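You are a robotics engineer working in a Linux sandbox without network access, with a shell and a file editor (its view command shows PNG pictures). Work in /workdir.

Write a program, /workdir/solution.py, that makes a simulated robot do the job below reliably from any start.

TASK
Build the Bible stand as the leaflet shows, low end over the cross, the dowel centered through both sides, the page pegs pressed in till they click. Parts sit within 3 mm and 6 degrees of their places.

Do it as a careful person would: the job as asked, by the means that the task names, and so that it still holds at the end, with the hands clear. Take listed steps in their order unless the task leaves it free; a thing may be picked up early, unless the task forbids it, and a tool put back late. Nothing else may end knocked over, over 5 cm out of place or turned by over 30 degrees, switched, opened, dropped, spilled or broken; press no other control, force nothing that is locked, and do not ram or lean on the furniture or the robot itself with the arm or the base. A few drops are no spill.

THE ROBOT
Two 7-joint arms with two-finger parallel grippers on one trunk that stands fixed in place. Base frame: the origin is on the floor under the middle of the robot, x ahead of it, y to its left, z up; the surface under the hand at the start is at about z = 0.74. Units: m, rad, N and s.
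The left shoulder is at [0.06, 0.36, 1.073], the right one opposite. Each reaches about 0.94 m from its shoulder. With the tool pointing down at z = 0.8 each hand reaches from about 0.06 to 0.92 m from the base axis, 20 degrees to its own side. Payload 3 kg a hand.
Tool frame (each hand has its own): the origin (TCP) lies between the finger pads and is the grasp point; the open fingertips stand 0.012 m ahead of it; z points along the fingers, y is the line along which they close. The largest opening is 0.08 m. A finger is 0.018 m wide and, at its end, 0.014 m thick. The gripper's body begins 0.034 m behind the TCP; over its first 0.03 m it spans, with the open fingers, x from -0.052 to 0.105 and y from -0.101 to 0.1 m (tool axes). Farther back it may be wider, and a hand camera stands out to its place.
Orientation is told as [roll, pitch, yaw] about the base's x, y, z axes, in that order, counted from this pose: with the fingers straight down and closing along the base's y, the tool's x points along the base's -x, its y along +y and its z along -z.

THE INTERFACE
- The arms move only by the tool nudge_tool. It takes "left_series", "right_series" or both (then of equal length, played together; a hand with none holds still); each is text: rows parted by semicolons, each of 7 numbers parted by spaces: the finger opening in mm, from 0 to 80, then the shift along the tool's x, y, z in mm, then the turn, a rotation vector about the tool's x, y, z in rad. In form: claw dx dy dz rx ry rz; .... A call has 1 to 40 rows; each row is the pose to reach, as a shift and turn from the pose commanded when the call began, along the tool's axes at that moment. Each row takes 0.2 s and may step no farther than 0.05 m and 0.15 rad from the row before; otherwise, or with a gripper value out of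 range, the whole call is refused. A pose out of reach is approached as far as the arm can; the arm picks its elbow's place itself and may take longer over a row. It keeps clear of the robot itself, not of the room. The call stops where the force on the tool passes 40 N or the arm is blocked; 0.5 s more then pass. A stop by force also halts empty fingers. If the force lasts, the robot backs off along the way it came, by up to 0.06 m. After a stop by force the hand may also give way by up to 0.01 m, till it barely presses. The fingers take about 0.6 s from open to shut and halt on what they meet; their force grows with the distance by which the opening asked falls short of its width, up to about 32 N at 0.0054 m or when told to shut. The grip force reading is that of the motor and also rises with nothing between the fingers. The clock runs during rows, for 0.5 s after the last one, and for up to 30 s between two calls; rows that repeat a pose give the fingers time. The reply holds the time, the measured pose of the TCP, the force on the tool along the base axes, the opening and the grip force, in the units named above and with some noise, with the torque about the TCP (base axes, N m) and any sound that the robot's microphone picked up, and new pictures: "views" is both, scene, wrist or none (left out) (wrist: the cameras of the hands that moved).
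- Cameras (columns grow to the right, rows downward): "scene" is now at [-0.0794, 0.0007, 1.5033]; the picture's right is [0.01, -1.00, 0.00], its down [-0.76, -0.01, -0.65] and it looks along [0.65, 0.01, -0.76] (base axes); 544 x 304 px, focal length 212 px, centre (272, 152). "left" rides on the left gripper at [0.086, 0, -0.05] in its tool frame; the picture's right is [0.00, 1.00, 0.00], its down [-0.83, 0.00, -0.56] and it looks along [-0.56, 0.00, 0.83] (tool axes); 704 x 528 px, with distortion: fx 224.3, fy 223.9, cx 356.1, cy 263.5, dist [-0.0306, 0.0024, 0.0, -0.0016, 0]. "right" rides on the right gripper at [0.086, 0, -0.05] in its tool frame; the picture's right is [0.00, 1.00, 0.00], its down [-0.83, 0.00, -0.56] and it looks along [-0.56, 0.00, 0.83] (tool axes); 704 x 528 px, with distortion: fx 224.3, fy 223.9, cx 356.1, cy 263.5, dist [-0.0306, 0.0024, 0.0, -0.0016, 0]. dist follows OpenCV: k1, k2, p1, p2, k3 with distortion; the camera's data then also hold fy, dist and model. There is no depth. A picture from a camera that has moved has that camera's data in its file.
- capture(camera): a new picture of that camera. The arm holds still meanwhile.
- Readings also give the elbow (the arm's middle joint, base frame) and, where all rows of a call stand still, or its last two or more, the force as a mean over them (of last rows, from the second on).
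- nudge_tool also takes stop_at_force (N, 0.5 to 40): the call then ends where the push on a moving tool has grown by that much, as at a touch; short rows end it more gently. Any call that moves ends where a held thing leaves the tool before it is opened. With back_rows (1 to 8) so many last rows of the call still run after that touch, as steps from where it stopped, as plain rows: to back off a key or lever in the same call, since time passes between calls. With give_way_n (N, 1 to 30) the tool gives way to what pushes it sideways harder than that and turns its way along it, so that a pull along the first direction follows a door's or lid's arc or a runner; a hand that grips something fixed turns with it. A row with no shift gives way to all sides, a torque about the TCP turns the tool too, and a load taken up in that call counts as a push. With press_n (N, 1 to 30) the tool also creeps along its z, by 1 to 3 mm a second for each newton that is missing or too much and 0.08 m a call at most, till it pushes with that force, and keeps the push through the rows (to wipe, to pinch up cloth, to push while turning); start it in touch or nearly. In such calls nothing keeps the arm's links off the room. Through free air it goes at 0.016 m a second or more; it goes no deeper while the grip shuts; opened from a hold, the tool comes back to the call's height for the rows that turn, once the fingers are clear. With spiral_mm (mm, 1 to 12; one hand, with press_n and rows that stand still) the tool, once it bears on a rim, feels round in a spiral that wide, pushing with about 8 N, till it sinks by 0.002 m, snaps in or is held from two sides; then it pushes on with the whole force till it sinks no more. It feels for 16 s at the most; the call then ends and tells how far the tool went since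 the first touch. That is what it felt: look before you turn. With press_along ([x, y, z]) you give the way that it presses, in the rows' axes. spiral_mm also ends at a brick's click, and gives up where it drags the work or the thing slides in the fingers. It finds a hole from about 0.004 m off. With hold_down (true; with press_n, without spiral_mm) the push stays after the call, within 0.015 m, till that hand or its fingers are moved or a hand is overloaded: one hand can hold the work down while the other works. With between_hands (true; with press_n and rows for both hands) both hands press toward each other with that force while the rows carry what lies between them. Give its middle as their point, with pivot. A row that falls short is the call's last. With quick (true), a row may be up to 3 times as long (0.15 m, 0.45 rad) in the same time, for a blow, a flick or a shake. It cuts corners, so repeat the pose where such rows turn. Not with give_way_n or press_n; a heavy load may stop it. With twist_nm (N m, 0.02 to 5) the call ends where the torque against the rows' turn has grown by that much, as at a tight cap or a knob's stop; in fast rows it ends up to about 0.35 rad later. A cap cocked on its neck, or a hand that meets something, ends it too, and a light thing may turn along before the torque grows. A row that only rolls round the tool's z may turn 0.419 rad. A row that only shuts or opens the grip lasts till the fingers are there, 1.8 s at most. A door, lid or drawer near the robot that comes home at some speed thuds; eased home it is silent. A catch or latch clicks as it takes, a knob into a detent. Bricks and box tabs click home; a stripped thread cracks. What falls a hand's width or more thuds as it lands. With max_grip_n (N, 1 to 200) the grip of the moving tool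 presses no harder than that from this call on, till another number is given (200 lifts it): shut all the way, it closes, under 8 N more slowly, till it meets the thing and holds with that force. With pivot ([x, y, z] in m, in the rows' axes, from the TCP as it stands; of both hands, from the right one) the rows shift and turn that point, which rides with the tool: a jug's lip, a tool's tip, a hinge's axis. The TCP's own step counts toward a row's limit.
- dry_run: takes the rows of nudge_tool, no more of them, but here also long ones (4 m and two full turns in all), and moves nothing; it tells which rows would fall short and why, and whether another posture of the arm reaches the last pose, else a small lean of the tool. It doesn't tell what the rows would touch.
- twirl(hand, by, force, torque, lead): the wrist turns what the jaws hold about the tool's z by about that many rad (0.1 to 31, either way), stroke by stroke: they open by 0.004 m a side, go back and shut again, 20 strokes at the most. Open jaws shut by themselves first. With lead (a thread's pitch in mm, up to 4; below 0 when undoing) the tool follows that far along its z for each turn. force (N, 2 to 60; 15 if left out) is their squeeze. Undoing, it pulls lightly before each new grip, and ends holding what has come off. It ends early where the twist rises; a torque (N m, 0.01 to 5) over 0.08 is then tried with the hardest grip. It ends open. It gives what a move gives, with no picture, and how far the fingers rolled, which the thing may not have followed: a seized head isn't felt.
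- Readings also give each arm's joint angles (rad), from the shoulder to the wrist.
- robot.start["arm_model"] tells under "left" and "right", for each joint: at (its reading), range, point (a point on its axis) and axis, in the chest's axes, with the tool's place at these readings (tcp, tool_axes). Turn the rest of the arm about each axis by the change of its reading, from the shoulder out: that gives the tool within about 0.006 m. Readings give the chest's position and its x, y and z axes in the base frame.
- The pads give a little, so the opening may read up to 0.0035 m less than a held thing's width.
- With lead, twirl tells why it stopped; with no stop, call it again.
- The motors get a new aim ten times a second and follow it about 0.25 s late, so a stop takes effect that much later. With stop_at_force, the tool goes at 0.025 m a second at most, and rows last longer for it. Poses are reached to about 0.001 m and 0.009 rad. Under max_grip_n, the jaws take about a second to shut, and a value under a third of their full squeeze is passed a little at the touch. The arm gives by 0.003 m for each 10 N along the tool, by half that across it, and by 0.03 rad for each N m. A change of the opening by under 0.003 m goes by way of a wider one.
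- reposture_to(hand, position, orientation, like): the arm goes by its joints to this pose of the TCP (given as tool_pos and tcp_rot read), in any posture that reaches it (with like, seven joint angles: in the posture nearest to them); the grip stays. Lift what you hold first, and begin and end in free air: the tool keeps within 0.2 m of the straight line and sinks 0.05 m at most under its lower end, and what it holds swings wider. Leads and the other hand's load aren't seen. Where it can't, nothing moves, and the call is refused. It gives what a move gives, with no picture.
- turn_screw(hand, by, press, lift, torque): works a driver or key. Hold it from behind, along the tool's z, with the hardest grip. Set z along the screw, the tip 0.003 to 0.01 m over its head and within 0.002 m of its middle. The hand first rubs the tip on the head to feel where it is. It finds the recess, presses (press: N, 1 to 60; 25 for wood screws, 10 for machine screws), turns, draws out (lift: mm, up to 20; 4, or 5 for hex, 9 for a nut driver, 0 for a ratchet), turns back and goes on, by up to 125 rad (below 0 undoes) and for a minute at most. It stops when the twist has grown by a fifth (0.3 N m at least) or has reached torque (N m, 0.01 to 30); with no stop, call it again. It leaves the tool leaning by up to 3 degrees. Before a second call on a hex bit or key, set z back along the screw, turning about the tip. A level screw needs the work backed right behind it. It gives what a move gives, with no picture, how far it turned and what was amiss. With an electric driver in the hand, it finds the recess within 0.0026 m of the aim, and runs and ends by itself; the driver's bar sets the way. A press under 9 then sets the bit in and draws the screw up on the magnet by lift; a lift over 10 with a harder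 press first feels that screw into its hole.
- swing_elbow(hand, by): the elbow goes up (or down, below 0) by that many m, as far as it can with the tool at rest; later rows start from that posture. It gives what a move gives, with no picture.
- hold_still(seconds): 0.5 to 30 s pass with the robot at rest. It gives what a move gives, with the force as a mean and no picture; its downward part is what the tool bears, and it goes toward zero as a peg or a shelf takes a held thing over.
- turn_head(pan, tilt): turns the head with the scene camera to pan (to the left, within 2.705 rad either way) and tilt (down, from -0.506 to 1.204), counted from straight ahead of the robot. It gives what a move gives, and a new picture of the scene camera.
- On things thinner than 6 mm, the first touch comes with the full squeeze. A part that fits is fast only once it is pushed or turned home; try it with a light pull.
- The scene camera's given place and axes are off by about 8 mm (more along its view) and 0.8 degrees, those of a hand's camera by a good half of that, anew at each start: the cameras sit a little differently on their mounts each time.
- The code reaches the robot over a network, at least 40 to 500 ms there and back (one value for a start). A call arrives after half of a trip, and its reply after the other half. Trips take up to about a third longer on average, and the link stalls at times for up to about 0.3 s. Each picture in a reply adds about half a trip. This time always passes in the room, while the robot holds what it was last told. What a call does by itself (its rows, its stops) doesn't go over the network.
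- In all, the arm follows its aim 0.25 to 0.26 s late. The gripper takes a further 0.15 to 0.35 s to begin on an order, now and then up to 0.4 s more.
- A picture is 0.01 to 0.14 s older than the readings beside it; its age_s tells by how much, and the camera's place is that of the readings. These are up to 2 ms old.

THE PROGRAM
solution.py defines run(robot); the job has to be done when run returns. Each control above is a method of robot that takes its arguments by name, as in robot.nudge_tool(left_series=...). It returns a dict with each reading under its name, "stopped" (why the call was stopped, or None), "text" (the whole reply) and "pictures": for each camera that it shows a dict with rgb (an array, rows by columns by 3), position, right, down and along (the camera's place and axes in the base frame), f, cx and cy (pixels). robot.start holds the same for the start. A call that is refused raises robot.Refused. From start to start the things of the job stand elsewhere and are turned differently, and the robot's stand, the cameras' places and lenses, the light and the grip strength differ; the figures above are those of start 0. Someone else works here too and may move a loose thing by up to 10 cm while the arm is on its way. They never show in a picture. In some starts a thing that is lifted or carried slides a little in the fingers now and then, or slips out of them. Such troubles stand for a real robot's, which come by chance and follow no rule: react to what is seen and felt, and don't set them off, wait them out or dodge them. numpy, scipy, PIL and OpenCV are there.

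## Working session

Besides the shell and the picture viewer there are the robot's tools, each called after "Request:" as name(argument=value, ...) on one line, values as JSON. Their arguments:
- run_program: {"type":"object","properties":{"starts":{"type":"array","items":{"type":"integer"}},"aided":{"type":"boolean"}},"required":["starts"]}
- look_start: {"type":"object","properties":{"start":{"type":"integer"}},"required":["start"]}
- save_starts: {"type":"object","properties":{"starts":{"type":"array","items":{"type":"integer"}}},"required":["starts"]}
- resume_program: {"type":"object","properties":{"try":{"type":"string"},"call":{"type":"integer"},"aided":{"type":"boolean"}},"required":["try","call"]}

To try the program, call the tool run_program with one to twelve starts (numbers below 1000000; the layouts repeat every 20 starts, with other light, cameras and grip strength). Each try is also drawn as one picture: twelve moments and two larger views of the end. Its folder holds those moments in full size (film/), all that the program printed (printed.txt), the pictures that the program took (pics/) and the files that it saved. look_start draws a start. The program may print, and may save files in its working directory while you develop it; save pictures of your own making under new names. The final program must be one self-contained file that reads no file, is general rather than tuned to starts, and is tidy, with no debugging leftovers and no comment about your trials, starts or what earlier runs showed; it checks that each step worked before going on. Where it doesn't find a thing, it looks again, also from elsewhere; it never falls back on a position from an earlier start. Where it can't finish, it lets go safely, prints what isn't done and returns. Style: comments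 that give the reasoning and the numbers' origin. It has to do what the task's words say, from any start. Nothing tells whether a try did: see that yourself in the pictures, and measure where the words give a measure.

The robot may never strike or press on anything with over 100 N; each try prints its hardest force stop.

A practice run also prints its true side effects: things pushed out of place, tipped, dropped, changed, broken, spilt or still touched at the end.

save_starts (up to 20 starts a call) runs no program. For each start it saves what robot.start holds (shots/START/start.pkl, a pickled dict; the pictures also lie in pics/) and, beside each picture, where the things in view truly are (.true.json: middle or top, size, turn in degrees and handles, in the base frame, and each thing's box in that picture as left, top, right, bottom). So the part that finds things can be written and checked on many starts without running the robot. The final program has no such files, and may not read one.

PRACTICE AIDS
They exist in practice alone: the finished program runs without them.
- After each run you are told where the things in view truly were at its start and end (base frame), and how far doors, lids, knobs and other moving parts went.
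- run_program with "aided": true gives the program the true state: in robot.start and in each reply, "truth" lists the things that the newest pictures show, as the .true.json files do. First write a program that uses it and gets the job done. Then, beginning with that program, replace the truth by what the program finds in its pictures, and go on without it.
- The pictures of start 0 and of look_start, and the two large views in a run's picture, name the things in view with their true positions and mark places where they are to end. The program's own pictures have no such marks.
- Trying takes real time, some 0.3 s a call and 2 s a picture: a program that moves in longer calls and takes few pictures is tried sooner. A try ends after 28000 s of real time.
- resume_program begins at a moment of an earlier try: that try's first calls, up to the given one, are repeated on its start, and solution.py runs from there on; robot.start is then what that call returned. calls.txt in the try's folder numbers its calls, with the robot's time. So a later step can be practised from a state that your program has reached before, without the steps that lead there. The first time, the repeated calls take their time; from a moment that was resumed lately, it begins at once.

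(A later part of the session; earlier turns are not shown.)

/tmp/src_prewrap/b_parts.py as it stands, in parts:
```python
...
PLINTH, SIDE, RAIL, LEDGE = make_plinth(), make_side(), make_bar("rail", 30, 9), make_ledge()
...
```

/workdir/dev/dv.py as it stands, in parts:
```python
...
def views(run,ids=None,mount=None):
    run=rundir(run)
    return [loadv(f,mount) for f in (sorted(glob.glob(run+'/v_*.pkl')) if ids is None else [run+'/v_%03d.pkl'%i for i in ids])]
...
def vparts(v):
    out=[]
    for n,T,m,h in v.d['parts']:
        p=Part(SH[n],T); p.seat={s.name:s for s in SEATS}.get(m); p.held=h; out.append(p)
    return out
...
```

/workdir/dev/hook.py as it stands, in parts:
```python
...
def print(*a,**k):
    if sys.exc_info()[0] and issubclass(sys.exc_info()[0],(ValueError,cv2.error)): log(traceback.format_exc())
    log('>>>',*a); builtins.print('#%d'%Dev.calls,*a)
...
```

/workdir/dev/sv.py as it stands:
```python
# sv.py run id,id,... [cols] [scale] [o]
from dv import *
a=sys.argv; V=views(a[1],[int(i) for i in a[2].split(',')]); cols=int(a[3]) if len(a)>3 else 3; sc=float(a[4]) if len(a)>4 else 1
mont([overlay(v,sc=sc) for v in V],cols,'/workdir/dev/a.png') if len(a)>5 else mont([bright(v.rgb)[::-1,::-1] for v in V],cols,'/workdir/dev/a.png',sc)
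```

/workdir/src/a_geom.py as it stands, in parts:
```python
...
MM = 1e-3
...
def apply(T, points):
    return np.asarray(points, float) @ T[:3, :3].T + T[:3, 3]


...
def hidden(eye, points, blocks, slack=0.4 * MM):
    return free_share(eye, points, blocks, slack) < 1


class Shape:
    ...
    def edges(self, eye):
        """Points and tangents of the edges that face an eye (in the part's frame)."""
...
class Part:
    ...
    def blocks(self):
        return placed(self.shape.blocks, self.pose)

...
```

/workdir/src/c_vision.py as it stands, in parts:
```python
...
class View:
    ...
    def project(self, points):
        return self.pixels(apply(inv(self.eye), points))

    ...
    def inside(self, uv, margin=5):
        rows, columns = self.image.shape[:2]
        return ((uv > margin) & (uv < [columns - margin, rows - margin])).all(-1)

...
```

```bash
cd /workdir; grep "truth err" runs/030_start123/log.txt | head -22 | cut -c1-170; cat dev/dv.py; cat src/c_vision.py; sed -n 1,128p src/b_parts.py
```

```text
    plinth sup 0.65 [567.63 -67.94 762.  ] [-0.   -0.    3.17] truth err 1.0 tilt 0
    side sup 0.65 [ 586.26 -270.58  758.08] [ -0.07  -0.07 -14.3 ] truth err 1.3 tilt 0
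    side sup 0.60 [ 595.58 -233.93  757.79] [  0.06   0.01 -14.3 ] truth err 1.6 tilt 0
    rail sup 0.65 [562.36  81.08 774.59] [-0.63  0.01  2.14] truth err 1.2 tilt 0
    rail sup 0.64 [561.17 114.75 774.22] [ 1.64 -0.    2.16] truth err 1.1 tilt 0
    dowel sup 0.60 [407.68   1.95 755.77] [ 90.21  -0.07 173.  ] truth err 1.3 tilt 0
    peg sup 0.70 [ 477.62 -213.22  749.04] [  -0.97   -0.15 -178.23] truth err 1.0 tilt 0
    peg sup 0.69 [ 419.86 -295.08  749.43] [   0.57   -0.75 -179.04] truth err 1.1 tilt 0
    rail sup 0.59 [559.82 148.6  774.31] [ 0.86 -0.02  2.14] truth err 1.4 tilt 0
    ledge sup 0.50 [558.97 182.65 798.16] [  -0.83   -0.15 -177.71] truth err 1.5 tilt 0
    plinth sup 0.74 [567.72 -67.83 762.  ] [-0.   -0.    3.26] truth err 0.9 tilt 0
    side sup 0.70 [ 566.85 -328.96  753.52] [ -0.15   0.06 -15.33] truth err 0.5 tilt 0
    side sup 0.63 [ 586.28 -270.59  758.51] [ -0.1    0.   -14.35] truth err 1.0 tilt 0
    rail sup 0.67 [562.21  81.36 774.88] [-1.02  0.02  2.25] truth err 0.9 tilt 0
    rail sup 0.67 [561.04 114.96 774.41] [0.98 0.03 2.22] truth err 1.0 tilt 0
    rail sup 0.64 [559.67 148.98 774.43] [0.09 0.06 2.18] truth err 1.2 tilt 0
    dowel sup 0.59 [407.55   1.68 756.11] [-151.78  -89.73   54.83] truth err 1.1 tilt 0
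    ledge sup 0.56 [558.4  182.68 798.61] [  -0.44   -0.06 -177.84] truth err 1.2 tilt 0
    peg sup 0.65 [ 477.84 -213.02  749.73] [  -1.68   -0.45 -178.61] truth err 0.3 tilt 0
    peg sup 0.65 [ 420.29 -294.97  750.26] [  -0.15   -0.23 -178.64] truth err 0.8 tilt 0
    plinth sup 0.75 [566.9  -67.32 762.  ] [-0.    0.    3.84] truth err 1.3 tilt 0
    side sup 0.68 [ 417.47 -419.91  753.6 ] [ 0.14  0.13 24.86] truth err 0.5 tilt 0
import sys,glob,pickle,json
sys.path.insert(0,'/workdir/dev')
from vis0 import save,mont,rectify
for f in sorted(glob.glob('/workdir/src/[a-y]_*.py')): exec(compile(open(f).read(),f,'exec'))
_es=View.edge_strength; _me=Sight.measure
def _es2(self,uv,normal,reach): self.last_uv=uv; return _es(self,uv,normal,reach)
def _me2(self,x,reach):
    self.view.last_uv=np.zeros((0,2)); r=_me(self,x,reach); self.uv=self.view.last_uv; return r
View.edge_strength=_es2; Sight.measure=_me2
Fit.weight=property(lambda f:(f.quality*np.exp(-.5*(f.place/.7)**2)).max(1))
np.set_printoptions(suppress=True,linewidth=200,precision=2)
M0={'left':twist(np.array([3.4,-4.3,-5.9,-0.6,-1.3,7.3])*1e-3),'right':twist(np.array([0.6,-1.1,-6.7,-9.2,0.6,0.0])*1e-3)}
def toolT(st,h): return pose(st[h+'_tool_pos'],Rotation.from_euler('xyz',st[h+'_tcp_rot']).as_matrix())@DOWN
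def givenT(d):
    u,_,vt=np.linalg.svd(np.array([d['right'],d['down'],d['along']]).T); return pose(d['position'],u@vt)
def oldsnaps(run,mode='given'):
    out=[]
    for f in sorted(glob.glob(run+'/snap_*.pkl')):
        r=pickle.load(open(f,'rb')); (h,d),=r['pictures'].items(); st=r['state']
        bl=np.concatenate([placed(np.delete(hand_blocks(st[k+'_gripper_width']*1000),[3,4] if k==h else [],0),toolT(st,k)) for k in ('left','right')])
        v=View(d,givenT(d),np.eye(4),bl); v.st=st; v.hand=h; v.off=v.nominal[:3,3]-(toolT(st,h)@LENS)[:3,3]; v.tag=f[-20:]
        out.append(v)
    for v in out:
        v.nominal=shift(*-np.mean([u.off for u in out if u.hand==v.hand],0))@v.nominal; v.eye=v.nominal@M0[v.hand]
    return out
def draw(fit,sc=3,pad=25,only=None):
    ims={}; k=0; box={}
    for s in fit.sights:
        n=len(s.uv); v=s.view
        if id(v) not in ims: ims[id(v)]=cv2.resize((255*(np.clip(v.image,0,255)/255)**.75).astype(np.uint8),None,fx=sc,fy=sc,interpolation=cv2.INTER_CUBIC); box[id(v)]=[]
        im=ims[id(v)]; box[id(v)]+=list(s.uv)
        for uv,w in zip(s.uv,fit.weight[k:k+n] if hasattr(fit,'weight') else np.zeros(n)):
            cv2.circle(im,tuple(np.rint(((uv+.5)*sc-.5)*16).astype(int)),20,(0,255,0) if w>.4 else (255,0,255),-1,cv2.LINE_AA,4)
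        k+=n
    out=[]
    for i,im in ims.items():
        if not box[i]: continue
        b=np.array(box[i]); lo=np.maximum(b.min(0)-pad,0).astype(int)*sc; hi=(b.max(0)+pad).astype(int)*sc
        out.append(im[lo[1]:hi[1],lo[0]:hi[0]][::-1,::-1])
    return out
def label_offsets(f,shape=None,bysign=False,minw=3):
    rows={}; k=0
    for s in f.sights:
        n=len(s.uv)
        if shape is None or s.shape is shape:
            M=inv(s.eye(f.x))@s.place(f.x); uv=s.view.pixels(apply(M,s.point))
            J=np.array([((s.view.pixels(apply(M,s.point+1e-4*e))-uv)*s.normal).sum(1)*10 for e in np.eye(3)]).T
            q=f.quality[k:k+n]*np.exp(-.5*(f.place[k:k+n]/1.5)**2); i=q.argmax(1); r=np.arange(n)
            for l,j,m,w,p in zip(s.label,J,f.place[k:k+n][r,i],q[r,i],s.point):
                rows.setdefault(str(l)+(('+' if p[1]>0 else '-') if bysign else ''),[]).append((j,m,w,p))
        k+=n
    for l,v in rows.items():
        J=np.array([a[0] for a in v]); m=np.array([a[1] for a in v]); w0=w=np.array([a[2] for a in v])
        if w.sum()<minw: continue
        for _ in range(5):
            H=(J.T*w)@J+np.eye(3)*1.0; d=np.linalg.solve(H,J.T@(w*m)); w=w0*np.exp(-.5*((m-J@d)/.7)**2)
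        print('  %-12s n=%4d w=%.2f at'%(l,len(v),w0.mean()),np.mean([a[3] for a in v],0)*1e3,'off',d,'sd',np.sqrt(np.diag(np.linalg.inv(H))))
def loadv(f,mount=None):
    d=pickle.load(open(f,'rb')); rgb=cv2.imdecode(d['png'],1)
    v=View(dict(rgb=rgb,f=d['focal'][0],fy=d['focal'][1],cx=d['centre'][0]+.5,cy=d['centre'][1]+.5,dist=d['dist']),d['nominal'],inv(d['nominal'])@d['eye'] if mount is None else mount[d['hand']],d['blockers'])
    v.d=d; v.hand=d['hand']; v.n=int(f[-7:-4]); return v
def rundir(r): return r if '/' in str(r) else glob.glob('/workdir/runs/%03d_*'%int(r))[0]
def views(run,ids=None,mount=None):
    run=rundir(run)
    return [loadv(f,mount) for f in (sorted(glob.glob(run+'/v_*.pkl')) if ids is None else [run+'/v_%03d.pkl'%i for i in ids])]
SH={s.name:s for s in (PLINTH,SIDE,RAIL,LEDGE,DOWEL,PEG)}
def vparts(v):
    out=[]
    for n,T,m,h in v.d['parts']:
        p=Part(SH[n],T); p.seat={s.name:s for s in SEATS}.get(m); p.held=h; out.append(p)
    return out
def bright(rgb,g=.7): return (255*(rgb/255.)**g).astype(np.uint8)
def overlay(v,parts=None,sc=2):
    im=cv2.resize(bright(v.rgb),None,fx=sc,fy=sc,interpolation=cv2.INTER_CUBIC); parts=vparts(v) if parts is None else parts
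    for p in parts:
        s=Sight(v,p.shape,lambda x:p.pose,np.concatenate([np.zeros((0,6,4))]+[q.blocks() for q in parts if q is not p])); s.measure(np.zeros(1),2)
        for uv in s.uv: cv2.circle(im,tuple(np.rint(((uv+.5)*sc-.5)*16).astype(int)),12,(0,255,255),-1,cv2.LINE_AA,4)
    return im[::-1,::-1]
def rect(v,T,xr,yr,s=12,grid=5,g=.5):
    xs=np.arange(xr[0]*s,xr[1]*s)/s; ys=np.arange(yr[1]*s,yr[0]*s,-1)/s
    P=apply(T,np.stack(np.broadcast_arrays(xs[None,:],ys[:,None],0),-1)*MM)
    im=bright(cv2.remap(v.rgb,v.project(P).astype(np.float32),None,cv2.INTER_CUBIC),g); ov=im.copy()
    for x in range(int(np.ceil(xr[0]/grid))*grid,int(xr[1]),grid):
        X_=int((x-xr[0])*s); cv2.line(ov,(X_,0),(X_,im.shape[0]),(0,255,255),1); [cv2.putText(k,str(x),(X_+2,12),0,0.4,(255,0,0),1) for k in (im,ov)]
    for y in range(int(np.ceil(yr[0]/grid))*grid,int(yr[1]),grid):
        Y_=int((yr[1]-y)*s); cv2.line(ov,(0,Y_),(im.shape[1],Y_),(0,255,255),1); [cv2.putText(k,str(y),(2,Y_-2),0,0.4,(255,0,0),1) for k in (im,ov)]
    return cv2.addWeighted(im,.75,ov,.25,0)
def crop(v,x0,y0,x1,y1,sc,ov=False):
    im=overlay(v,sc=sc) if ov else cv2.resize(bright(v.rgb,.6)[::-1,::-1],None,fx=sc,fy=sc,interpolation=cv2.INTER_CUBIC)
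    return im[int(y0*sc):int(y1*sc),int(x0*sc):int(x1*sc)]

def vworld(v):
    w=World(); w.parts=vparts(v); return w
def survey(run):
    """first 14 views with the refined mounts, and the parts as first found"""
    run=rundir(run); d=[d for d in (pickle.load(open(f,'rb')) for f in sorted(glob.glob(run+'/state_*.pkl'))) if d['parts']][0]
    V=views(run,range(1,15),{h:a['mount'] for h,a in d['arms'].items()})
    w=World(); w.parts=[Part(SH[n],T) for n,T,s,h in d['parts']]
    return V,w
RUNS=['/workdir/runs/011_start0']+['/workdir/runs/012_start%d'%i for i in range(1,13)]
def label_image(v,parts,step=2):
    uv=np.stack(np.meshgrid(np.arange(0,704,step),np.arange(0,528,step)),-1); rays=v.rays(uv)@v.eye[:3,:3].T; e=v.eye[:3,3]
    depth=np.full(len(rays),9.); lab=np.full(len(rays),-1)
    for i,p in enumerate(parts):
        B=p.blocks(); start=(B[...,:3]@e+B[...,3]+.0012)[...,None]; rate=B[...,:3]@rays.T; cut=-start/np.where(abs(rate)<1e-12,1e-12,rate)
        en=np.where(rate<0,cut,0).max(1); le=np.where(rate>=0,cut,9).min(1); d=np.where(en<le,en,9).min(0)
        lab[d<depth]=i; depth=np.minimum(d,depth)
    z=e[2]+depth*rays[:,2]
    return lab.reshape(uv.shape[:2]),z.reshape(uv.shape[:2])
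def rawsurvey(run):
    run=rundir(run); f='/tmp/cal_%s.pkl'%run.split('/')[-1]; V,w=survey(run)
    try: M=pickle.load(open(f,'rb'))
    except Exception:
        M={h:calibrate([v for v in V if v.hand==h]) for h in ('left','right')}; pickle.dump(M,open(f,'wb'))
    for v in V: v.ref=v.eye; v.eye=v.nominal@M[v.hand]
    return V,w
def perr(part,w):
    from scipy.spatial import cKDTree
    shape=part.shape; P=apply(part.pose,shape.points); c=[p for p in w.parts if p.shape is shape]
    if len(shape.rings):
        A=lambda T:apply(T,[[0,0,shape.points[:,2].min()],[0,0,shape.points[:,2].max()]])
        return 1e3*min(np.linalg.norm(A(part.pose)-a,axis=1).max() for p in c for a in ([A(p.pose),A(p.pose)[::-1]] if shape is DOWEL else [A(p.pose)]))
    return 1e3*min(np.linalg.norm(P-apply(p.pose@F,shape.points),axis=1).max() for p in c for F in ([np.eye(4),turn(Z,np.pi)] if shape in (RAIL,LEDGE) else [np.eye(4)]))
def ypr(tool):
    R = tool @ DOWN
    return np.array([heading(R[:, 0]), -np.arcsin(np.clip(R[2, 0], -1, 1)), np.arctan2(R[2, 1], R[2, 2])])


# --------------------------------------------------------------------------
# Seeing: the known shapes are fitted to the edges in the pictures.
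# --------------------------------------------------------------------------

class View:
    """A picture, the pose of its camera, and what of the hands is in its way."""

    def __init__(self, picture, nominal, mount, blockers):
        self.nominal, self.eye, self.blockers = nominal, nominal @ mount, blockers
        self.focal = np.array([picture["f"], picture.get("fy", picture["f"])])
        self.centre = np.array([picture["cx"], picture["cy"]]) - 0.5     # given from the corner of a pixel
        self.dist = np.array(picture.get("dist", np.zeros(5)), float)
        self.rgb = np.ascontiguousarray(picture["rgb"], np.uint8)
        self.image = cv2.GaussianBlur(self.rgb.astype(np.float32), (0, 0), 0.6)

    def pixels(self, points):
        """Pixels of points in the camera's frame, by OpenCV's lens model."""
        depth = np.maximum(points[..., 2], 1e-3)
        x, y = np.clip(points[..., 0] / depth, -2.2, 2.2), np.clip(points[..., 1] / depth, -2.2, 2.2)
        k1, k2, p1, p2, k3 = self.dist
        r2 = x * x + y * y
        g = 1 + r2 * (k1 + r2 * (k2 + r2 * k3))
        return np.stack([x * g + 2 * p1 * x * y + p2 * (r2 + 2 * x * x),
                         y * g + p1 * (r2 + 2 * y * y) + 2 * p2 * x * y], -1) * self.focal + self.centre

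    def project(self, points):
        return self.pixels(apply(inv(self.eye), points))

    def rays(self, uv):
        """Directions in the camera's frame."""
        flat = (np.asarray(uv, float).reshape(-1, 1, 2) - self.centre) / self.focal
        flat = cv2.undistortPointsIter(flat, np.eye(3), self.dist, None, None, (cv2.TERM_CRITERIA_COUNT, 10, 0))[:, 0]
        return unit(np.c_[flat, np.ones(len(flat))])

    def depths(self, blocks, step):
        """How far each pixel sees before one of the blocks, 2 m at most; worked out in squares of `step` pixels."""
        rows, columns = self.rgb.shape[:2]
        uv = np.stack(np.meshgrid(np.arange(step / 2, columns, step), np.arange(step / 2, rows, step)), -1)
        rays = self.rays(uv)
        shares = free_share(self.eye[:3, 3], apply(self.eye, 2 * rays / rays[:, 2:]), blocks)
        coarse = 2 * shares.reshape(uv.shape[:2]).astype(np.float32)
        return cv2.resize(coarse, (columns, rows), interpolation=cv2.INTER_NEAREST)

    def free(self):
        """The pixels that no hand covers, with 8 pixels to spare."""
        return cv2.erode(self.depths(self.blockers, 8), np.ones((17, 17))) == 2

    def inside(self, uv, margin=5):
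        rows, columns = self.image.shape[:2]
        return ((uv > margin) & (uv < [columns - margin, rows - margin])).all(-1)

    def edge_strength(self, uv, normal, reach):
        """Colour change per pixel along each normal, in half pixels from -reach to reach, and the brightness."""
        steps = np.arange(-2 * reach - 1, 2 * reach + 2) * 0.5
        along = normal[:, ::-1] * [1, -1]
        colour = 0
        for t in (-1.2, 0, 1.2):
            at = ((uv + t * along)[:, None] + steps[:, None] * normal[:, None]).astype(np.float32)
            colour += cv2.remap(self.image, at, None, cv2.INTER_CUBIC, borderMode=cv2.BORDER_REPLICATE) / 3
        return np.linalg.norm(colour[:, 2:] - colour[:, :-2], axis=2), colour[:, 1:-1].mean(2)


class Sight:
    """One shape in one view. `place(x)` is its pose, and `eye(x)` the camera's, for the unknowns x."""

    def __init__(self, view, shape, place, blockers=(), eye=None):
        self.view, self.shape, self.place = view, shape, place
        self.eye = eye or (lambda x: view.eye)
        self.blockers = np.concatenate([view.blockers, np.reshape(blockers, (-1, 6, 4))])

    def measure(self, x, reach):
        """For the visible edge samples: how they move with x, and the edges found within `reach` pixels."""
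        T, eye = self.place(x), self.eye(x)
        point, tangent = self.shape.edges(apply(inv(T), eye[:3, 3]))
        to_camera = inv(eye) @ T
        seen = apply(to_camera, point)
        uv = self.view.pixels(seen)
        along = self.view.pixels(apply(to_camera, point + MM * tangent)) - uv
        # Nearer than 4 cm, the 0.3 mm that a shape may be off come to 2 pixels.
        keep = self.view.inside(uv) & (np.linalg.norm(along, axis=1) > 0.2) & (np.linalg.norm(seen, axis=1) > 0.04)
        keep[keep] = ~hidden(eye[:3, 3], apply(T, point[keep]), self.blockers, slack=-0.7 * MM)
        uv, point = uv[keep], point[keep]
        normal = unit(along[keep])[:, ::-1] * [1, -1]
        if not keep.any():
            return np.zeros((0, len(x))), np.zeros((0, 4 * reach + 1)), np.zeros((0, 4 * reach + 1))
        moved = [self.view.pixels(apply(inv(self.eye(x + d)) @ self.place(x + d), point))
                 for d in 1e-5 * np.eye(len(x))]
        rates = ((np.array(moved) - uv) * normal).sum(2).T / 1e-5
        return (rates, *self.view.edge_strength(uv, normal, reach))


def find_peaks(strength, brightness):
    """Place (pixels from the middle) and quality (0 to 1) of each peak of the edge strength."""
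    left, mid, right = strength[:, :-2], strength[:, 1:-1], strength[:, 2:]
    fine = 0.5 * (left - right) / np.minimum(left - 2 * mid + right, -1e-6)
    place = (np.arange(mid.shape[1]) - mid.shape[1] // 2 + np.clip(fine, -0.5, 0.5)) * 0.5
    # Grain and wood figure give about 1.5 levels a pixel, more where it is bright.
    floor = 2.5 + 0.03 * brightness[:, 1:-1]
    return place, np.where((mid > left) & (mid >= right), mid ** 2 / (mid ** 2 + floor ** 2), 0)


class Fit:
    """Finds the unknowns x that lay the sights' edges on the pictures' edges.

    `spread` is the standard deviation of x known beforehand. A random search over
    that range picks the right edges, then least squares gives a fraction of a pixel.
    `support` is the share of the visible edge length that was found.
    """

    def __init__(self, sights, spread, search=True):
        self.sights, self.spread = sights, np.array(spread, float)
        self.x = np.zeros(len(self.spread))
        self.support, self.count = 0.0, 0
        if not self.measure(2):
            return
        if search:
            self.search()
        for width in (1.5, 0.8, 0.6):
            if self.measure(4):
                self.refine(width)

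    def measure(self, reach):
        self.rates, strength, brightness = map(np.concatenate, zip(*(s.measure(self.x, reach) for s in self.sights)))
        self.count = len(self.rates)
        if self.count >= 8:
            self.place, self.quality = find_peaks(strength, brightness)
        return self.count >= 8

    def search(self):
        reach = int(np.clip(2.5 * np.percentile(np.linalg.norm(self.rates * self.spread, axis=1), 97) + 2, 4, 40))
        self.measure(reach)
        random = np.random.default_rng(0)
        loose = inv(self.rates.T @ self.rates / self.count + np.diag(0.05 / self.spread ** 2))
        # Some 350 samples will do, if the few that tell a thing no other tells (a rail's ends) are among them.
        worth = 3 + ((self.rates @ loose) * self.rates).sum(1)
        some = random.random(self.count) < 350 * worth / worth.sum()
        rates, quality = self.rates[some], np.pad(self.quality[some], ((0, 0), (6, 6)))
        row, middle = np.arange(len(rates)), quality.shape[1] // 2
        # Later rounds try near the best guesses, in steps shaped by what moves the edges.
        step = np.linalg.cholesky(inv(rates.T @ rates / len(rates) + np.diag(4 / self.spread ** 2)))
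        guesses = random.normal(size=(4000, len(self.x))) * self.spread
        for width in (max(reach / 8, 1.5), max(reach / 14, 1.1), 1.0, 0.7):
            blur = np.exp(-0.5 * (np.arange(-15, 16) * 0.5 / width) ** 2)
            table = np.minimum(cv2.filter2D(quality, -1, blur[None], borderType=cv2.BORDER_CONSTANT), 1)
            index = np.clip(np.rint(2 * guesses @ rates.T).astype(int) + middle, 0, 2 * middle)
            score = table[row, index].mean(1) - 0.004 * ((guesses / self.spread) ** 2).sum(1)
            best = guesses[np.argsort(-score)[:60]]
            near = np.repeat(best, 40, 0)
            guesses = np.r_[best, near + 0.8 * width * random.normal(size=near.shape) @ step.T]
        self.x = self.x + best[0]

    def refine(self, width):
        row, step = np.arange(self.count), np.zeros(len(self.x))
        for _ in range(6):
            miss = self.place - (self.rates @ step)[:, None]
            weight = self.quality * np.exp(-0.5 * (miss / width) ** 2)
            pick = weight.argmax(1)
            miss, weight = miss[row, pick], weight[row, pick]
            # Neighbouring samples err together, so each counts as if good to 1 pixel only.
            normal = (self.rates.T * weight) @ self.rates + np.diag(1 / self.spread ** 2)
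            pull = self.rates.T @ (weight * miss) - (self.x + step) / self.spread ** 2
            step = step + np.linalg.solve(normal, pull)
        self.x = self.x + step
        self.support = weight.mean()


def calibrate(views):
    """How a hand's camera sits on its mount, from points matched between its pictures.

    The two rays to one point must meet. The views are turned far against each other,
    which tells all six numbers of the mount to about 0.2 mm and 0.5 mrad.
    """
    sift = cv2.SIFT_create(contrastThreshold=0.015, enable_precise_upscale=True)
    features = []
    for view in views:
        points, marks = sift.detectAndCompute(cv2.cvtColor(view.rgb, cv2.COLOR_RGB2GRAY), view.free().astype(np.uint8))
        features.append((view.rays(cv2.KeyPoint_convert(points)), marks) if len(points) > 1 else None)
    pairs = [(i, j, features[i][0][a.queryIdx], features[j][0][a.trainIdx])
             for i in range(len(views)) for j in range(i) if features[i] and features[j]
             for a, b in cv2.BFMatcher().knnMatch(features[i][1], features[j][1], k=2)
             if a.distance < 0.75 * b.distance]
    if len(pairs) < 50:
        raise Trouble("the pictures have too little in common to check the camera")
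    first, second, ray1, ray2 = map(np.array, zip(*pairs))
    nominal = np.array([view.nominal for view in views])

    def misses(x, keep):
        eyes = nominal @ twist(x)
        a, b = eyes[first[keep]], eyes[second[keep]]
        u, v = np.einsum("nij,nj->ni", a[:, :3, :3], ray1[keep]), np.einsum("nij,nj->ni", b[:, :3, :3], ray2[keep])
        across_u, across_v = np.cross(a[:, :3, 3] - b[:, :3, 3], u), np.cross(a[:, :3, 3] - b[:, :3, 3], v)
        return views[0].focal[0] * (u * across_v).sum(1) / np.sqrt((across_u ** 2 + across_v ** 2).sum(1))

    x = np.zeros(6)
    for pixels in (10, 3, 1.2):
        keep = np.abs(misses(x, slice(None))) < pixels
        x = least_squares(misses, x, loss="cauchy", f_scale=pixels / 3, x_scale=0.01, args=(keep,)).x
    return twist(x)


# --------------------------------------------------------------------------
# The kit, in mm, measured in close pictures.
# --------------------------------------------------------------------------

SLOT_Y = 65.0           # the sides stand this far from the middle of the plinth
TAB = 13.5              # the tab under a side
NOTCHES = (-58.0, -18.0, 20.0, 58.0)    # along a side: the ledge's, then the three rails'
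NOTCH_DEPTH = 18.0      # under the sloped edge
LAP = 14.0              # depth of the notches in a rail and in the ledge
HOLE = np.array([36.0, 0.0, 33.5])      # the dowel's hole in a side
PEG_Y = 40.0            # the holes in the ledge
PIN = 10.0


def slope_top(x):
    """Height of a side's sloped edge over its shoulders."""
    return 80.6 + 0.6 * x


def make_plinth():
    """Origin in the middle of the top, x away from the cross."""
    s = Shape("plinth", [block(-80, 80, -100, 100, -22, 0)], 2.0)
    s.board([(-80, -22), (80, -22), (80, 0), (-80, 0)], 200, step=4)
    for y in (-SLOT_Y, SLOT_Y):
        s.loop([(x, y + dy, -0.3) for x, dy in ((-45.6, -5), (45.6, -5), (45.6, 5), (-45.6, 5))], Z)
    half = [(-70.8, 2.6), (-47.5, 2.6), (-47.5, 11.7), (-42.3, 11.7), (-42.3, 2.6), (-33.5, 2.6)]
    s.loop([(x, y, 0.3) for x, y in half] + [(x, -y, 0.3) for x, y in half[::-1]], Z, step=1.5)
    return s


def make_side():
    """Origin between the shoulders, x toward the high end."""
    outline = [(-75, 0), (-45, 0), (-45, -TAB), (45, -TAB), (45, 0), (75, 0), (75, slope_top(75))]
    blocks, right = [block(-45, 45, -4.5, 4.5, -TAB, 1)], 75
    for x in NOTCHES[::-1]:
        half = 6.35 if x == NOTCHES[0] else 4.85
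        a, b, floor = x + half, x - half, slope_top(x) - NOTCH_DEPTH
        outline += [(a, slope_top(a)), (a, floor), (b, floor), (b, slope_top(b))]
        blocks += [block(a, right, -4.5, 4.5, 0, slope_top(a), 0.6), block(b - 1, a + 1, -4.5, 4.5, 0, floor)]
        right = b
    s = Shape("side", blocks + [block(-75, right, -4.5, 4.5, 0, slope_top(-75), 0.6)], 0.8)
    s.board(outline + [(-75, slope_top(-75))], 9)
    for side in (-1, 1):
        s.circle(HOLE + side * 4.5 * Y, 5.6, side * Y)
    return s


def make_bar(name, height, thickness):
    """A rail or the ledge. Origin in the middle of the top, x along it."""
    h, low, lap = thickness / 2, -height, LAP - height
    s = Shape(name, [block(-100, 100, -h, h, lap, 0)] +
              [block(a, b, -h, h, low, lap + 1) for a, b in ((-100, -70.2), (-59.8, 59.8), (70.2, 100))], 0.8)
    s.board([(-100, low), (-70.2, low), (-70.2, lap), (-59.8, lap), (-59.8, low), (59.8, low), (59.8, lap),
             (70.2, lap), (70.2, low), (100, low), (100, 0), (-100, 0)], thickness, step=4)
    s.height, s.thickness = height, thickness
    s.symmetries.append(turn(Z, np.pi))
    return s


def make_ledge():
    s = make_bar("ledge", 54, 12)
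    for x in (-PEG_Y, PEG_Y):
        s.circle(X * x, 3.3, Z)
    return s


def make_dowel():
    """Origin in the middle, z along it."""
    s = Shape("dowel", [block(-5, 5, -5, 5, -90, 90)])
    taper = [(end * z, r, -0.45 * end) for end in (-1, 1) for z, r in ((87.8, 4.7), (88.5, 4.4), (89.2, 4.1))]
    s.rings = np.array([(z, 5, 0) for z in np.linspace(-85, 85, 58)] + taper) * [MM, MM, 1]
    for end in (-1, 1):
        s.circle(Z * 90 * end, 3.7, Z * end, rim=True, count=32)
    s.symmetries = [turn(Z, a * DEG) @ turn(X, flip) for a in range(0, 360, 8) for flip in (0, np.pi)]
    return s


def make_peg():
    """Origin at the shoulder over the pin, z toward the knob."""
    s = Shape("peg", [block(-5.7, 5.7, -5.7, 5.7, 0, 25), block(-2.2, 2.2, -2.2, 2.2, -PIN, 1)])
    s.rings = np.array([(z * MM, 5.75 * MM, 0) for z in np.linspace(1.5, 15, 10)] +
                       [(z * MM, 2.25 * MM, 0) for z in np.linspace(-8, -1.5, 6)] +
                       [(z * MM, 5.75 * MM, 0) for z in (21.5, 22.5)])
    s.circle(Z * 0.0, 5.75, -Z, rim=True, count=16)
    s.circle(Z * -PIN, 1.6, -Z, rim=True, count=10)
    s.circle(Z * 24.3, 5.0, Z, rim=True, count=16)
    s.symmetries = [turn(Z, a * DEG) for a in range(0, 360, 15)]
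    return s


PLINTH, SIDE, RAIL, LEDGE = make_plinth(), make_side(), make_bar("rail", 30, 9), make_ledge()
DOWEL, PEG = make_dowel(), make_peg()


# --------------------------------------------------------------------------
# The hand, in its tool frame: the given sizes, filled in from pictures of it.
# --------------------------------------------------------------------------

DOWN = pose(axes=np.diag([-1.0, 1.0, -1.0]))    # the tool at roll = pitch = yaw = 0
LENS = pose((0.086, 0, -0.05), [[0, -0.8268, -0.5625], [1, 0, 0], [0, -0.5625, 0.8268]])
LENS_ELEVATION = np.arctan2(0.8268, 0.5625)     # how far below the horizon the camera then looks
CAMERA_BOXES = [3, 4]
GROOVE = 4 * MM         # a shallow groove crosses the pads this far ahead of the TCP
FINGERTIP = 11.5 * MM   # ahead of the TCP
FINGER = 9 * MM         # half its width


@cache
def hand_shape(opening):
    """Boxes in mm: body, flange, rear box, camera, its stalk, wrist, then each finger in four steps."""
    boxes = [(-22, 22, -103, 103, -108, -34), (-31, 31, -35, 35, -110, -60), (-53, -25, -18, 18, -82, -42),
             (74, 112, -16, 16, -84, -47), (30, 85, -6, 6, -98, -72), (-46, 46, -92, 92, -150, -108),
             (-48, 48, -48, 48, -260, -150)]
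    h = opening / 2
    for x, inner, outer, z0, z1 in ((9, 0, 14.5, -7, 11.5), (10, 5, 20, -14, -7), (10.5, 9, 24, -19, -14),
                                    (11, 12, 26.5, -34, -19)):
        boxes += [(-x, x, h + inner, h + outer, z0, z1), (-x, x, -h - outer, -h - inner, z0, z1)]
    s = Shape("hand", [block(*box) for box in boxes])
    corners = np.array([[*product(box[:2], box[2:4], box[4:])] for box in boxes])
    s.points = MM * np.concatenate([np.linspace(box[i], box[i + k], 2 + int(np.abs(box[i + k] - box[i]).max() / 20))
                                    for box in corners for i in range(8) for k in (1, 2, 4) if not i & k])
    return s


def hand(tool, opening):
    return Part(hand_shape(round(opening)), tool)
```

```bash
cd /workdir/dev; python3 sv.py ../runs/030_start123 21,22 2 1.3 o; echo ok
```

```text
ok
```

View /workdir/dev/a.png

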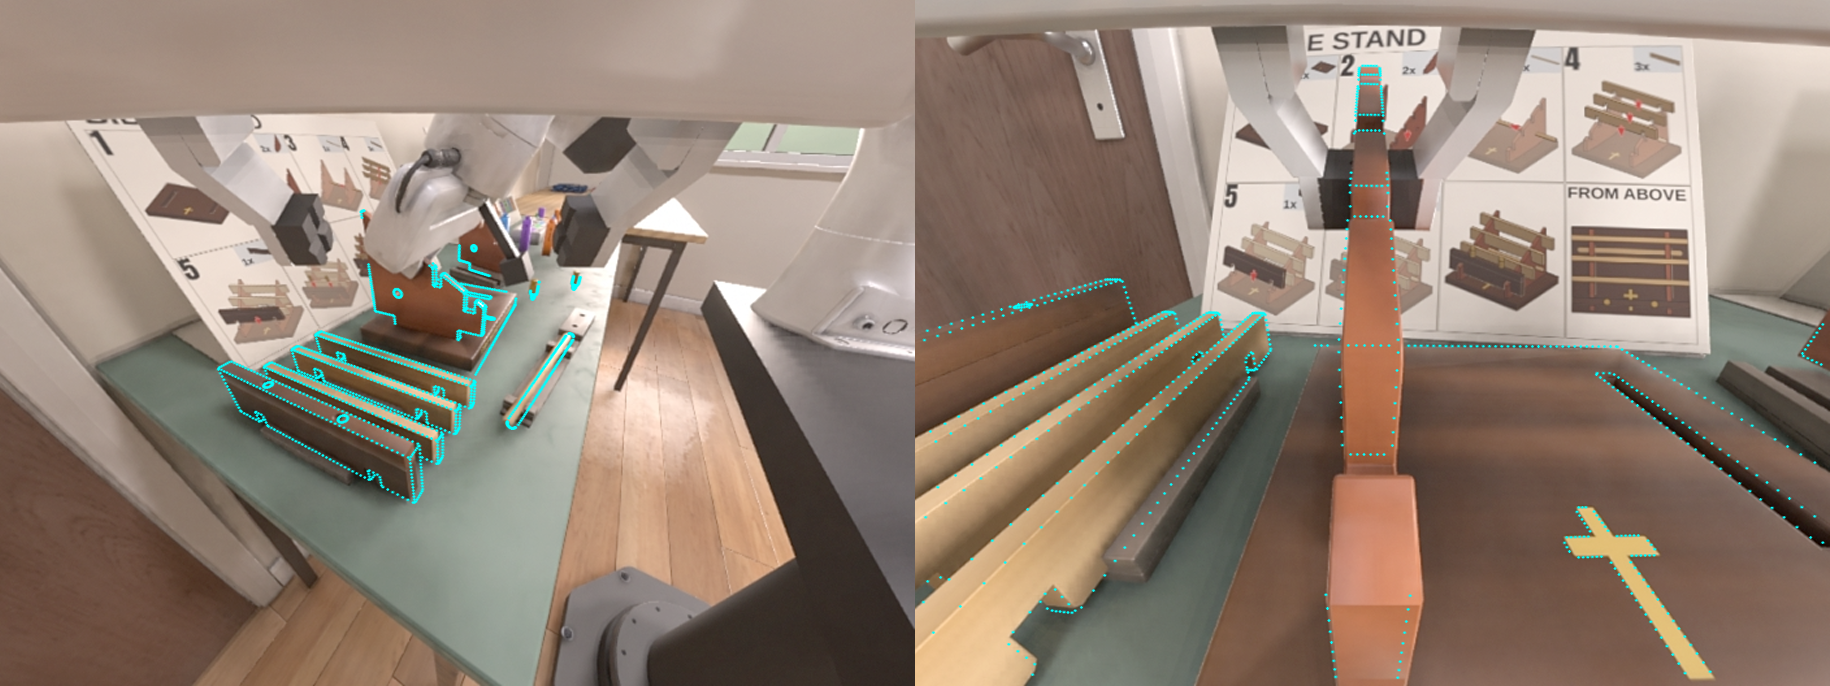

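```bash
cd /workdir; sed -n 1,270p src/a_geom.py | grep -n "class Shape" ; awk '/^def free_share/,0' src/a_geom.py
```

```text
127:class Shape:
def free_share(eye, points, blocks, slack=0.4 * MM):
    """How much of the way from the eye to each point is clear of the blocks (grazing by `slack` is free)."""
    start = (blocks[..., :3] @ eye + blocks[..., 3] + slack)[..., None]
    rate = blocks[..., :3] @ (points - eye).T
    cut = -start / np.where(np.abs(rate) < 1e-12, 1e-12, rate)
    enter = np.where(rate < 0, cut, 0).max(1)
    leave = np.where(rate >= 0, cut, 1).min(1)
    return np.where(enter < leave, enter, 1).min(0, initial=1)


def hidden(eye, points, blocks, slack=0.4 * MM):
    return free_share(eye, points, blocks, slack) < 1


class Shape:
    """Edge samples of a part in its own frame. Sizes are given in mm."""

    def __init__(self, name, blocks, rounding=0.0):
        self.name, self.blocks, self.rounding = name, np.array(blocks), rounding * MM
        self.samples = np.zeros((0, 4, 3))      # point, tangent, the normals of its two faces
        self.rings = np.zeros((0, 3))           # turned parts: height, radius, slope of the outline
        self.symmetries = [np.eye(4)]           # the turns that leave it as it is

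    def line(self, a, b, n1, n2, step):
        a, b = np.array(a, float), np.array(b, float)
        length = np.linalg.norm(b - a)
        if length < 4:
            return
        # 1.5 mm from the corners, where edges run together in the picture.
        share = np.linspace(1.5, length - 1.5, max(3, round(length / step))) / length
        rows = [[(a + (b - a) * s) * MM, (b - a) / length, n1, n2] for s in share]
        self.samples = np.concatenate([self.samples, rows])

    def loop(self, corners, normal, step=3.0):
        """A mark or an opening on one face."""
        for i, a in enumerate(corners):
            self.line(a, corners[(i + 1) % len(corners)], normal, normal, step)

    def circle(self, centre, radius, normal, rim=False, count=20):
        """The mouth of a hole, or with `rim` the end of a cylinder."""
        u = unit(np.cross(normal, [0.3, 0.5, 0.8]))
        v = np.cross(normal, u)
        for a in np.arange(count) * 2 * np.pi / count:
            out = u * np.cos(a) + v * np.sin(a)
            row = [(centre + radius * out) * MM, np.cross(normal, out), normal, out if rim else normal]
            self.samples = np.concatenate([self.samples, [row]])

    def board(self, outline, thickness, step=3.0):
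        """A board cut to an anticlockwise (x, z) outline, with y across it."""
        P = np.array([[x, 0, z] for x, z in outline], float)
        normals = [np.cross(Y, unit(b - a)) for a, b in zip(P, np.roll(P, -1, 0))]
        h = Y * thickness / 2
        for i, (a, b) in enumerate(zip(P, np.roll(P, -1, 0))):
            self.line(a + h, b + h, normals[i], Y, step)
            self.line(b - h, a - h, normals[i], -Y, step)
            self.line(a - h, a + h, normals[i], normals[i - 1], min(step, thickness / 6))

    @cached_property
    def points(self):
        """Points on the edges and round the rings."""
        around = np.arange(8) * np.pi / 4
        rings = [(r * np.cos(a), r * np.sin(a), z) for z, r, _ in self.rings for a in around]
        return np.r_[self.samples[:, 0], np.reshape(rings, (-1, 3))]

    @cached_property
    def middle(self):
        return (self.points.min(0) + self.points.max(0)) / 2

    @cached_property
    def radius(self):
        return np.linalg.norm(self.points - self.middle, axis=1).max()

    @cached_property
    def probes(self):
        """Points spread evenly inside the shape, 3 to 8 mm outside it, and along its edges."""
        low, high = self.points.min(0) - 8 * MM, self.points.max(0) + 8 * MM
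        points = low + (high - low) * (np.arange(4000)[:, None] * [0.8191725, 0.6710436, 0.5497005] % 1)
        gap = distances(points, self.blocks)
        return points[gap < -0.3 * MM][:90], points[gap > 3 * MM][:60], self.points[::1 + len(self.points) // 90]

    @cached_property
    def levers(self):
        """About how far its ends lie from each of its axes."""
        variance = self.probes[0].var(0)
        return 1.7 * np.sqrt(variance.sum() - variance)

    @property
    def turned(self):
        return len(self.rings) > 0

    def edges(self, eye):
        """Points and tangents of the edges that face an eye (in the part's frame)."""
        point, tangent, n1, n2 = self.samples.transpose(1, 0, 2)
        look = unit(eye - point)
        facing = np.array([(look * n1).sum(1), (look * n2).sum(1)])
        # A rounded edge shows in its middle if both faces are seen, else where the line of sight touches it.
        middle, square = unit(n1 + n2), (n1 * n2).sum(1, keepdims=True)
        touch = unit(np.cross(tangent, look))
        touch *= np.sign((touch * middle).sum(1, keepdims=True))
        out = np.where(facing.min(0)[:, None] > 0.05, middle, touch)
        convex = (np.cross(n1, n2) * tangent).sum(1, keepdims=True) > 0.1
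        point = point + convex * self.rounding * (out - (n1 + n2) / (1 + square))
        # A turned part is smooth, so its rims show only where they are its outline.
        keep = (facing.max(0) > 0.12) & ~(self.turned & (facing.min(0) > 0.14))
        point, tangent = point[keep], tangent[keep]
        if not self.turned:
            keep = ~hidden(eye, point, self.blocks)
            return point[keep], tangent[keep]
        # The outline of a turned part is where the line of sight touches each ring.
        z, r, slope = self.rings.T
        cos = (r + slope * (eye[2] - z)) / max(np.hypot(eye[0], eye[1]), 1e-6)
        seen = np.abs(cos) < 0.95
        for side in (-1, 1):
            a = heading(eye) + side * np.arccos(cos[seen])
            out = np.c_[np.cos(a), np.sin(a), 0 * a]
            point = np.r_[point, out * r[seen, None] + Z * z[seen, None]]
            tangent = np.r_[tangent, unit(out * slope[seen, None] + Z)]
        keep = ~hidden(eye, point, self.blocks, slack=1.5 * MM)
        return point[keep], tangent[keep]


class Part:
    """A shape in a pose; `seat` is set once it is mounted."""

    def __init__(self, shape, place):
        self.shape, self.pose, self.seat = shape, place, None

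    def blocks(self):
        return placed(self.shape.blocks, self.pose)

    def points(self):
        return apply(self.pose, self.shape.points)

    def middle(self):
        return apply(self.pose, self.shape.middle)

    def propped(self):
        """Whether a flat board lies on something else than the table."""
        return self.middle()[2] > TABLE + self.shape.points[:, 1].max() + 2.5 * MM

    def gap(self, other, enough=1.0):
        """How near the two come to each other; below zero if they overlap. Beyond `enough`, a lower bound will do."""
        T = inv(self.pose) @ other.pose
        rough = clearance(apply(T, [other.shape.middle]), self.shape.blocks) - other.shape.radius
        if rough > enough:
            return rough
        return min(clearance(apply(T, other.shape.points), self.shape.blocks),
                   clearance(apply(inv(T), self.shape.points), other.shape.blocks))

    def twins(self):
        """The poses that mean the same. Of a turned part, the first has its x axis pointing down."""
        T = frame_of(self.pose[:3, 3], self.pose[:3, 2], 0.02 * X - Z) if self.shape.turned else self.pose
        return [T @ S for S in self.shape.symmetries]

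    def twin(self, near):
        """The one of them that is turned most like another pose."""
        T = max(self.twins(), key=lambda T: (T * near)[:3, :3].sum())
        return frame_of(T[:3, 3], T[:3, 2], near[:3, 0]) if self.shape.turned else T
```

```bash
cd /workdir/dev; cat > t60.py <<'E'
from dv import *
V=views('../runs/030_start123',[21,22])
for v in V:
    parts=vparts(v); pl=parts[0]; eye=v.eye[:3,3]
    print(v.hand,'eye in plinth',apply(inv(pl.pose),eye)*1e3, v.d['widths'])
    pt,tg=PLINTH.edges(apply(inv(pl.pose),eye)); left=pt[:,1]>0.09
    W=apply(pl.pose,pt[left]); print(' left samples',left.sum())
    for i,b in enumerate(v.blockers):
        n=hidden(eye,W,b[None],slack=-0.7*MM).sum()
        if n: print('  blocker',i,n)
    for q in parts[1:]:
        n=hidden(eye,W,q.blocks(),slack=-0.7*MM).sum()
        if n: print('  part',q.shape.name,n)
    print('  inside',v.inside(v.project(W)).sum())
E
python3 t60.py
```

```text
left eye in plinth [-154.67  348.35  197.08] {'left': 79.89999999999999, 'right': 8.6}
 left samples 3
  inside 3
right eye in plinth [-89.94  65.23  81.81] {'right': 8.6, 'left': 79.89999999999999}
 left samples 3
  inside 3
```

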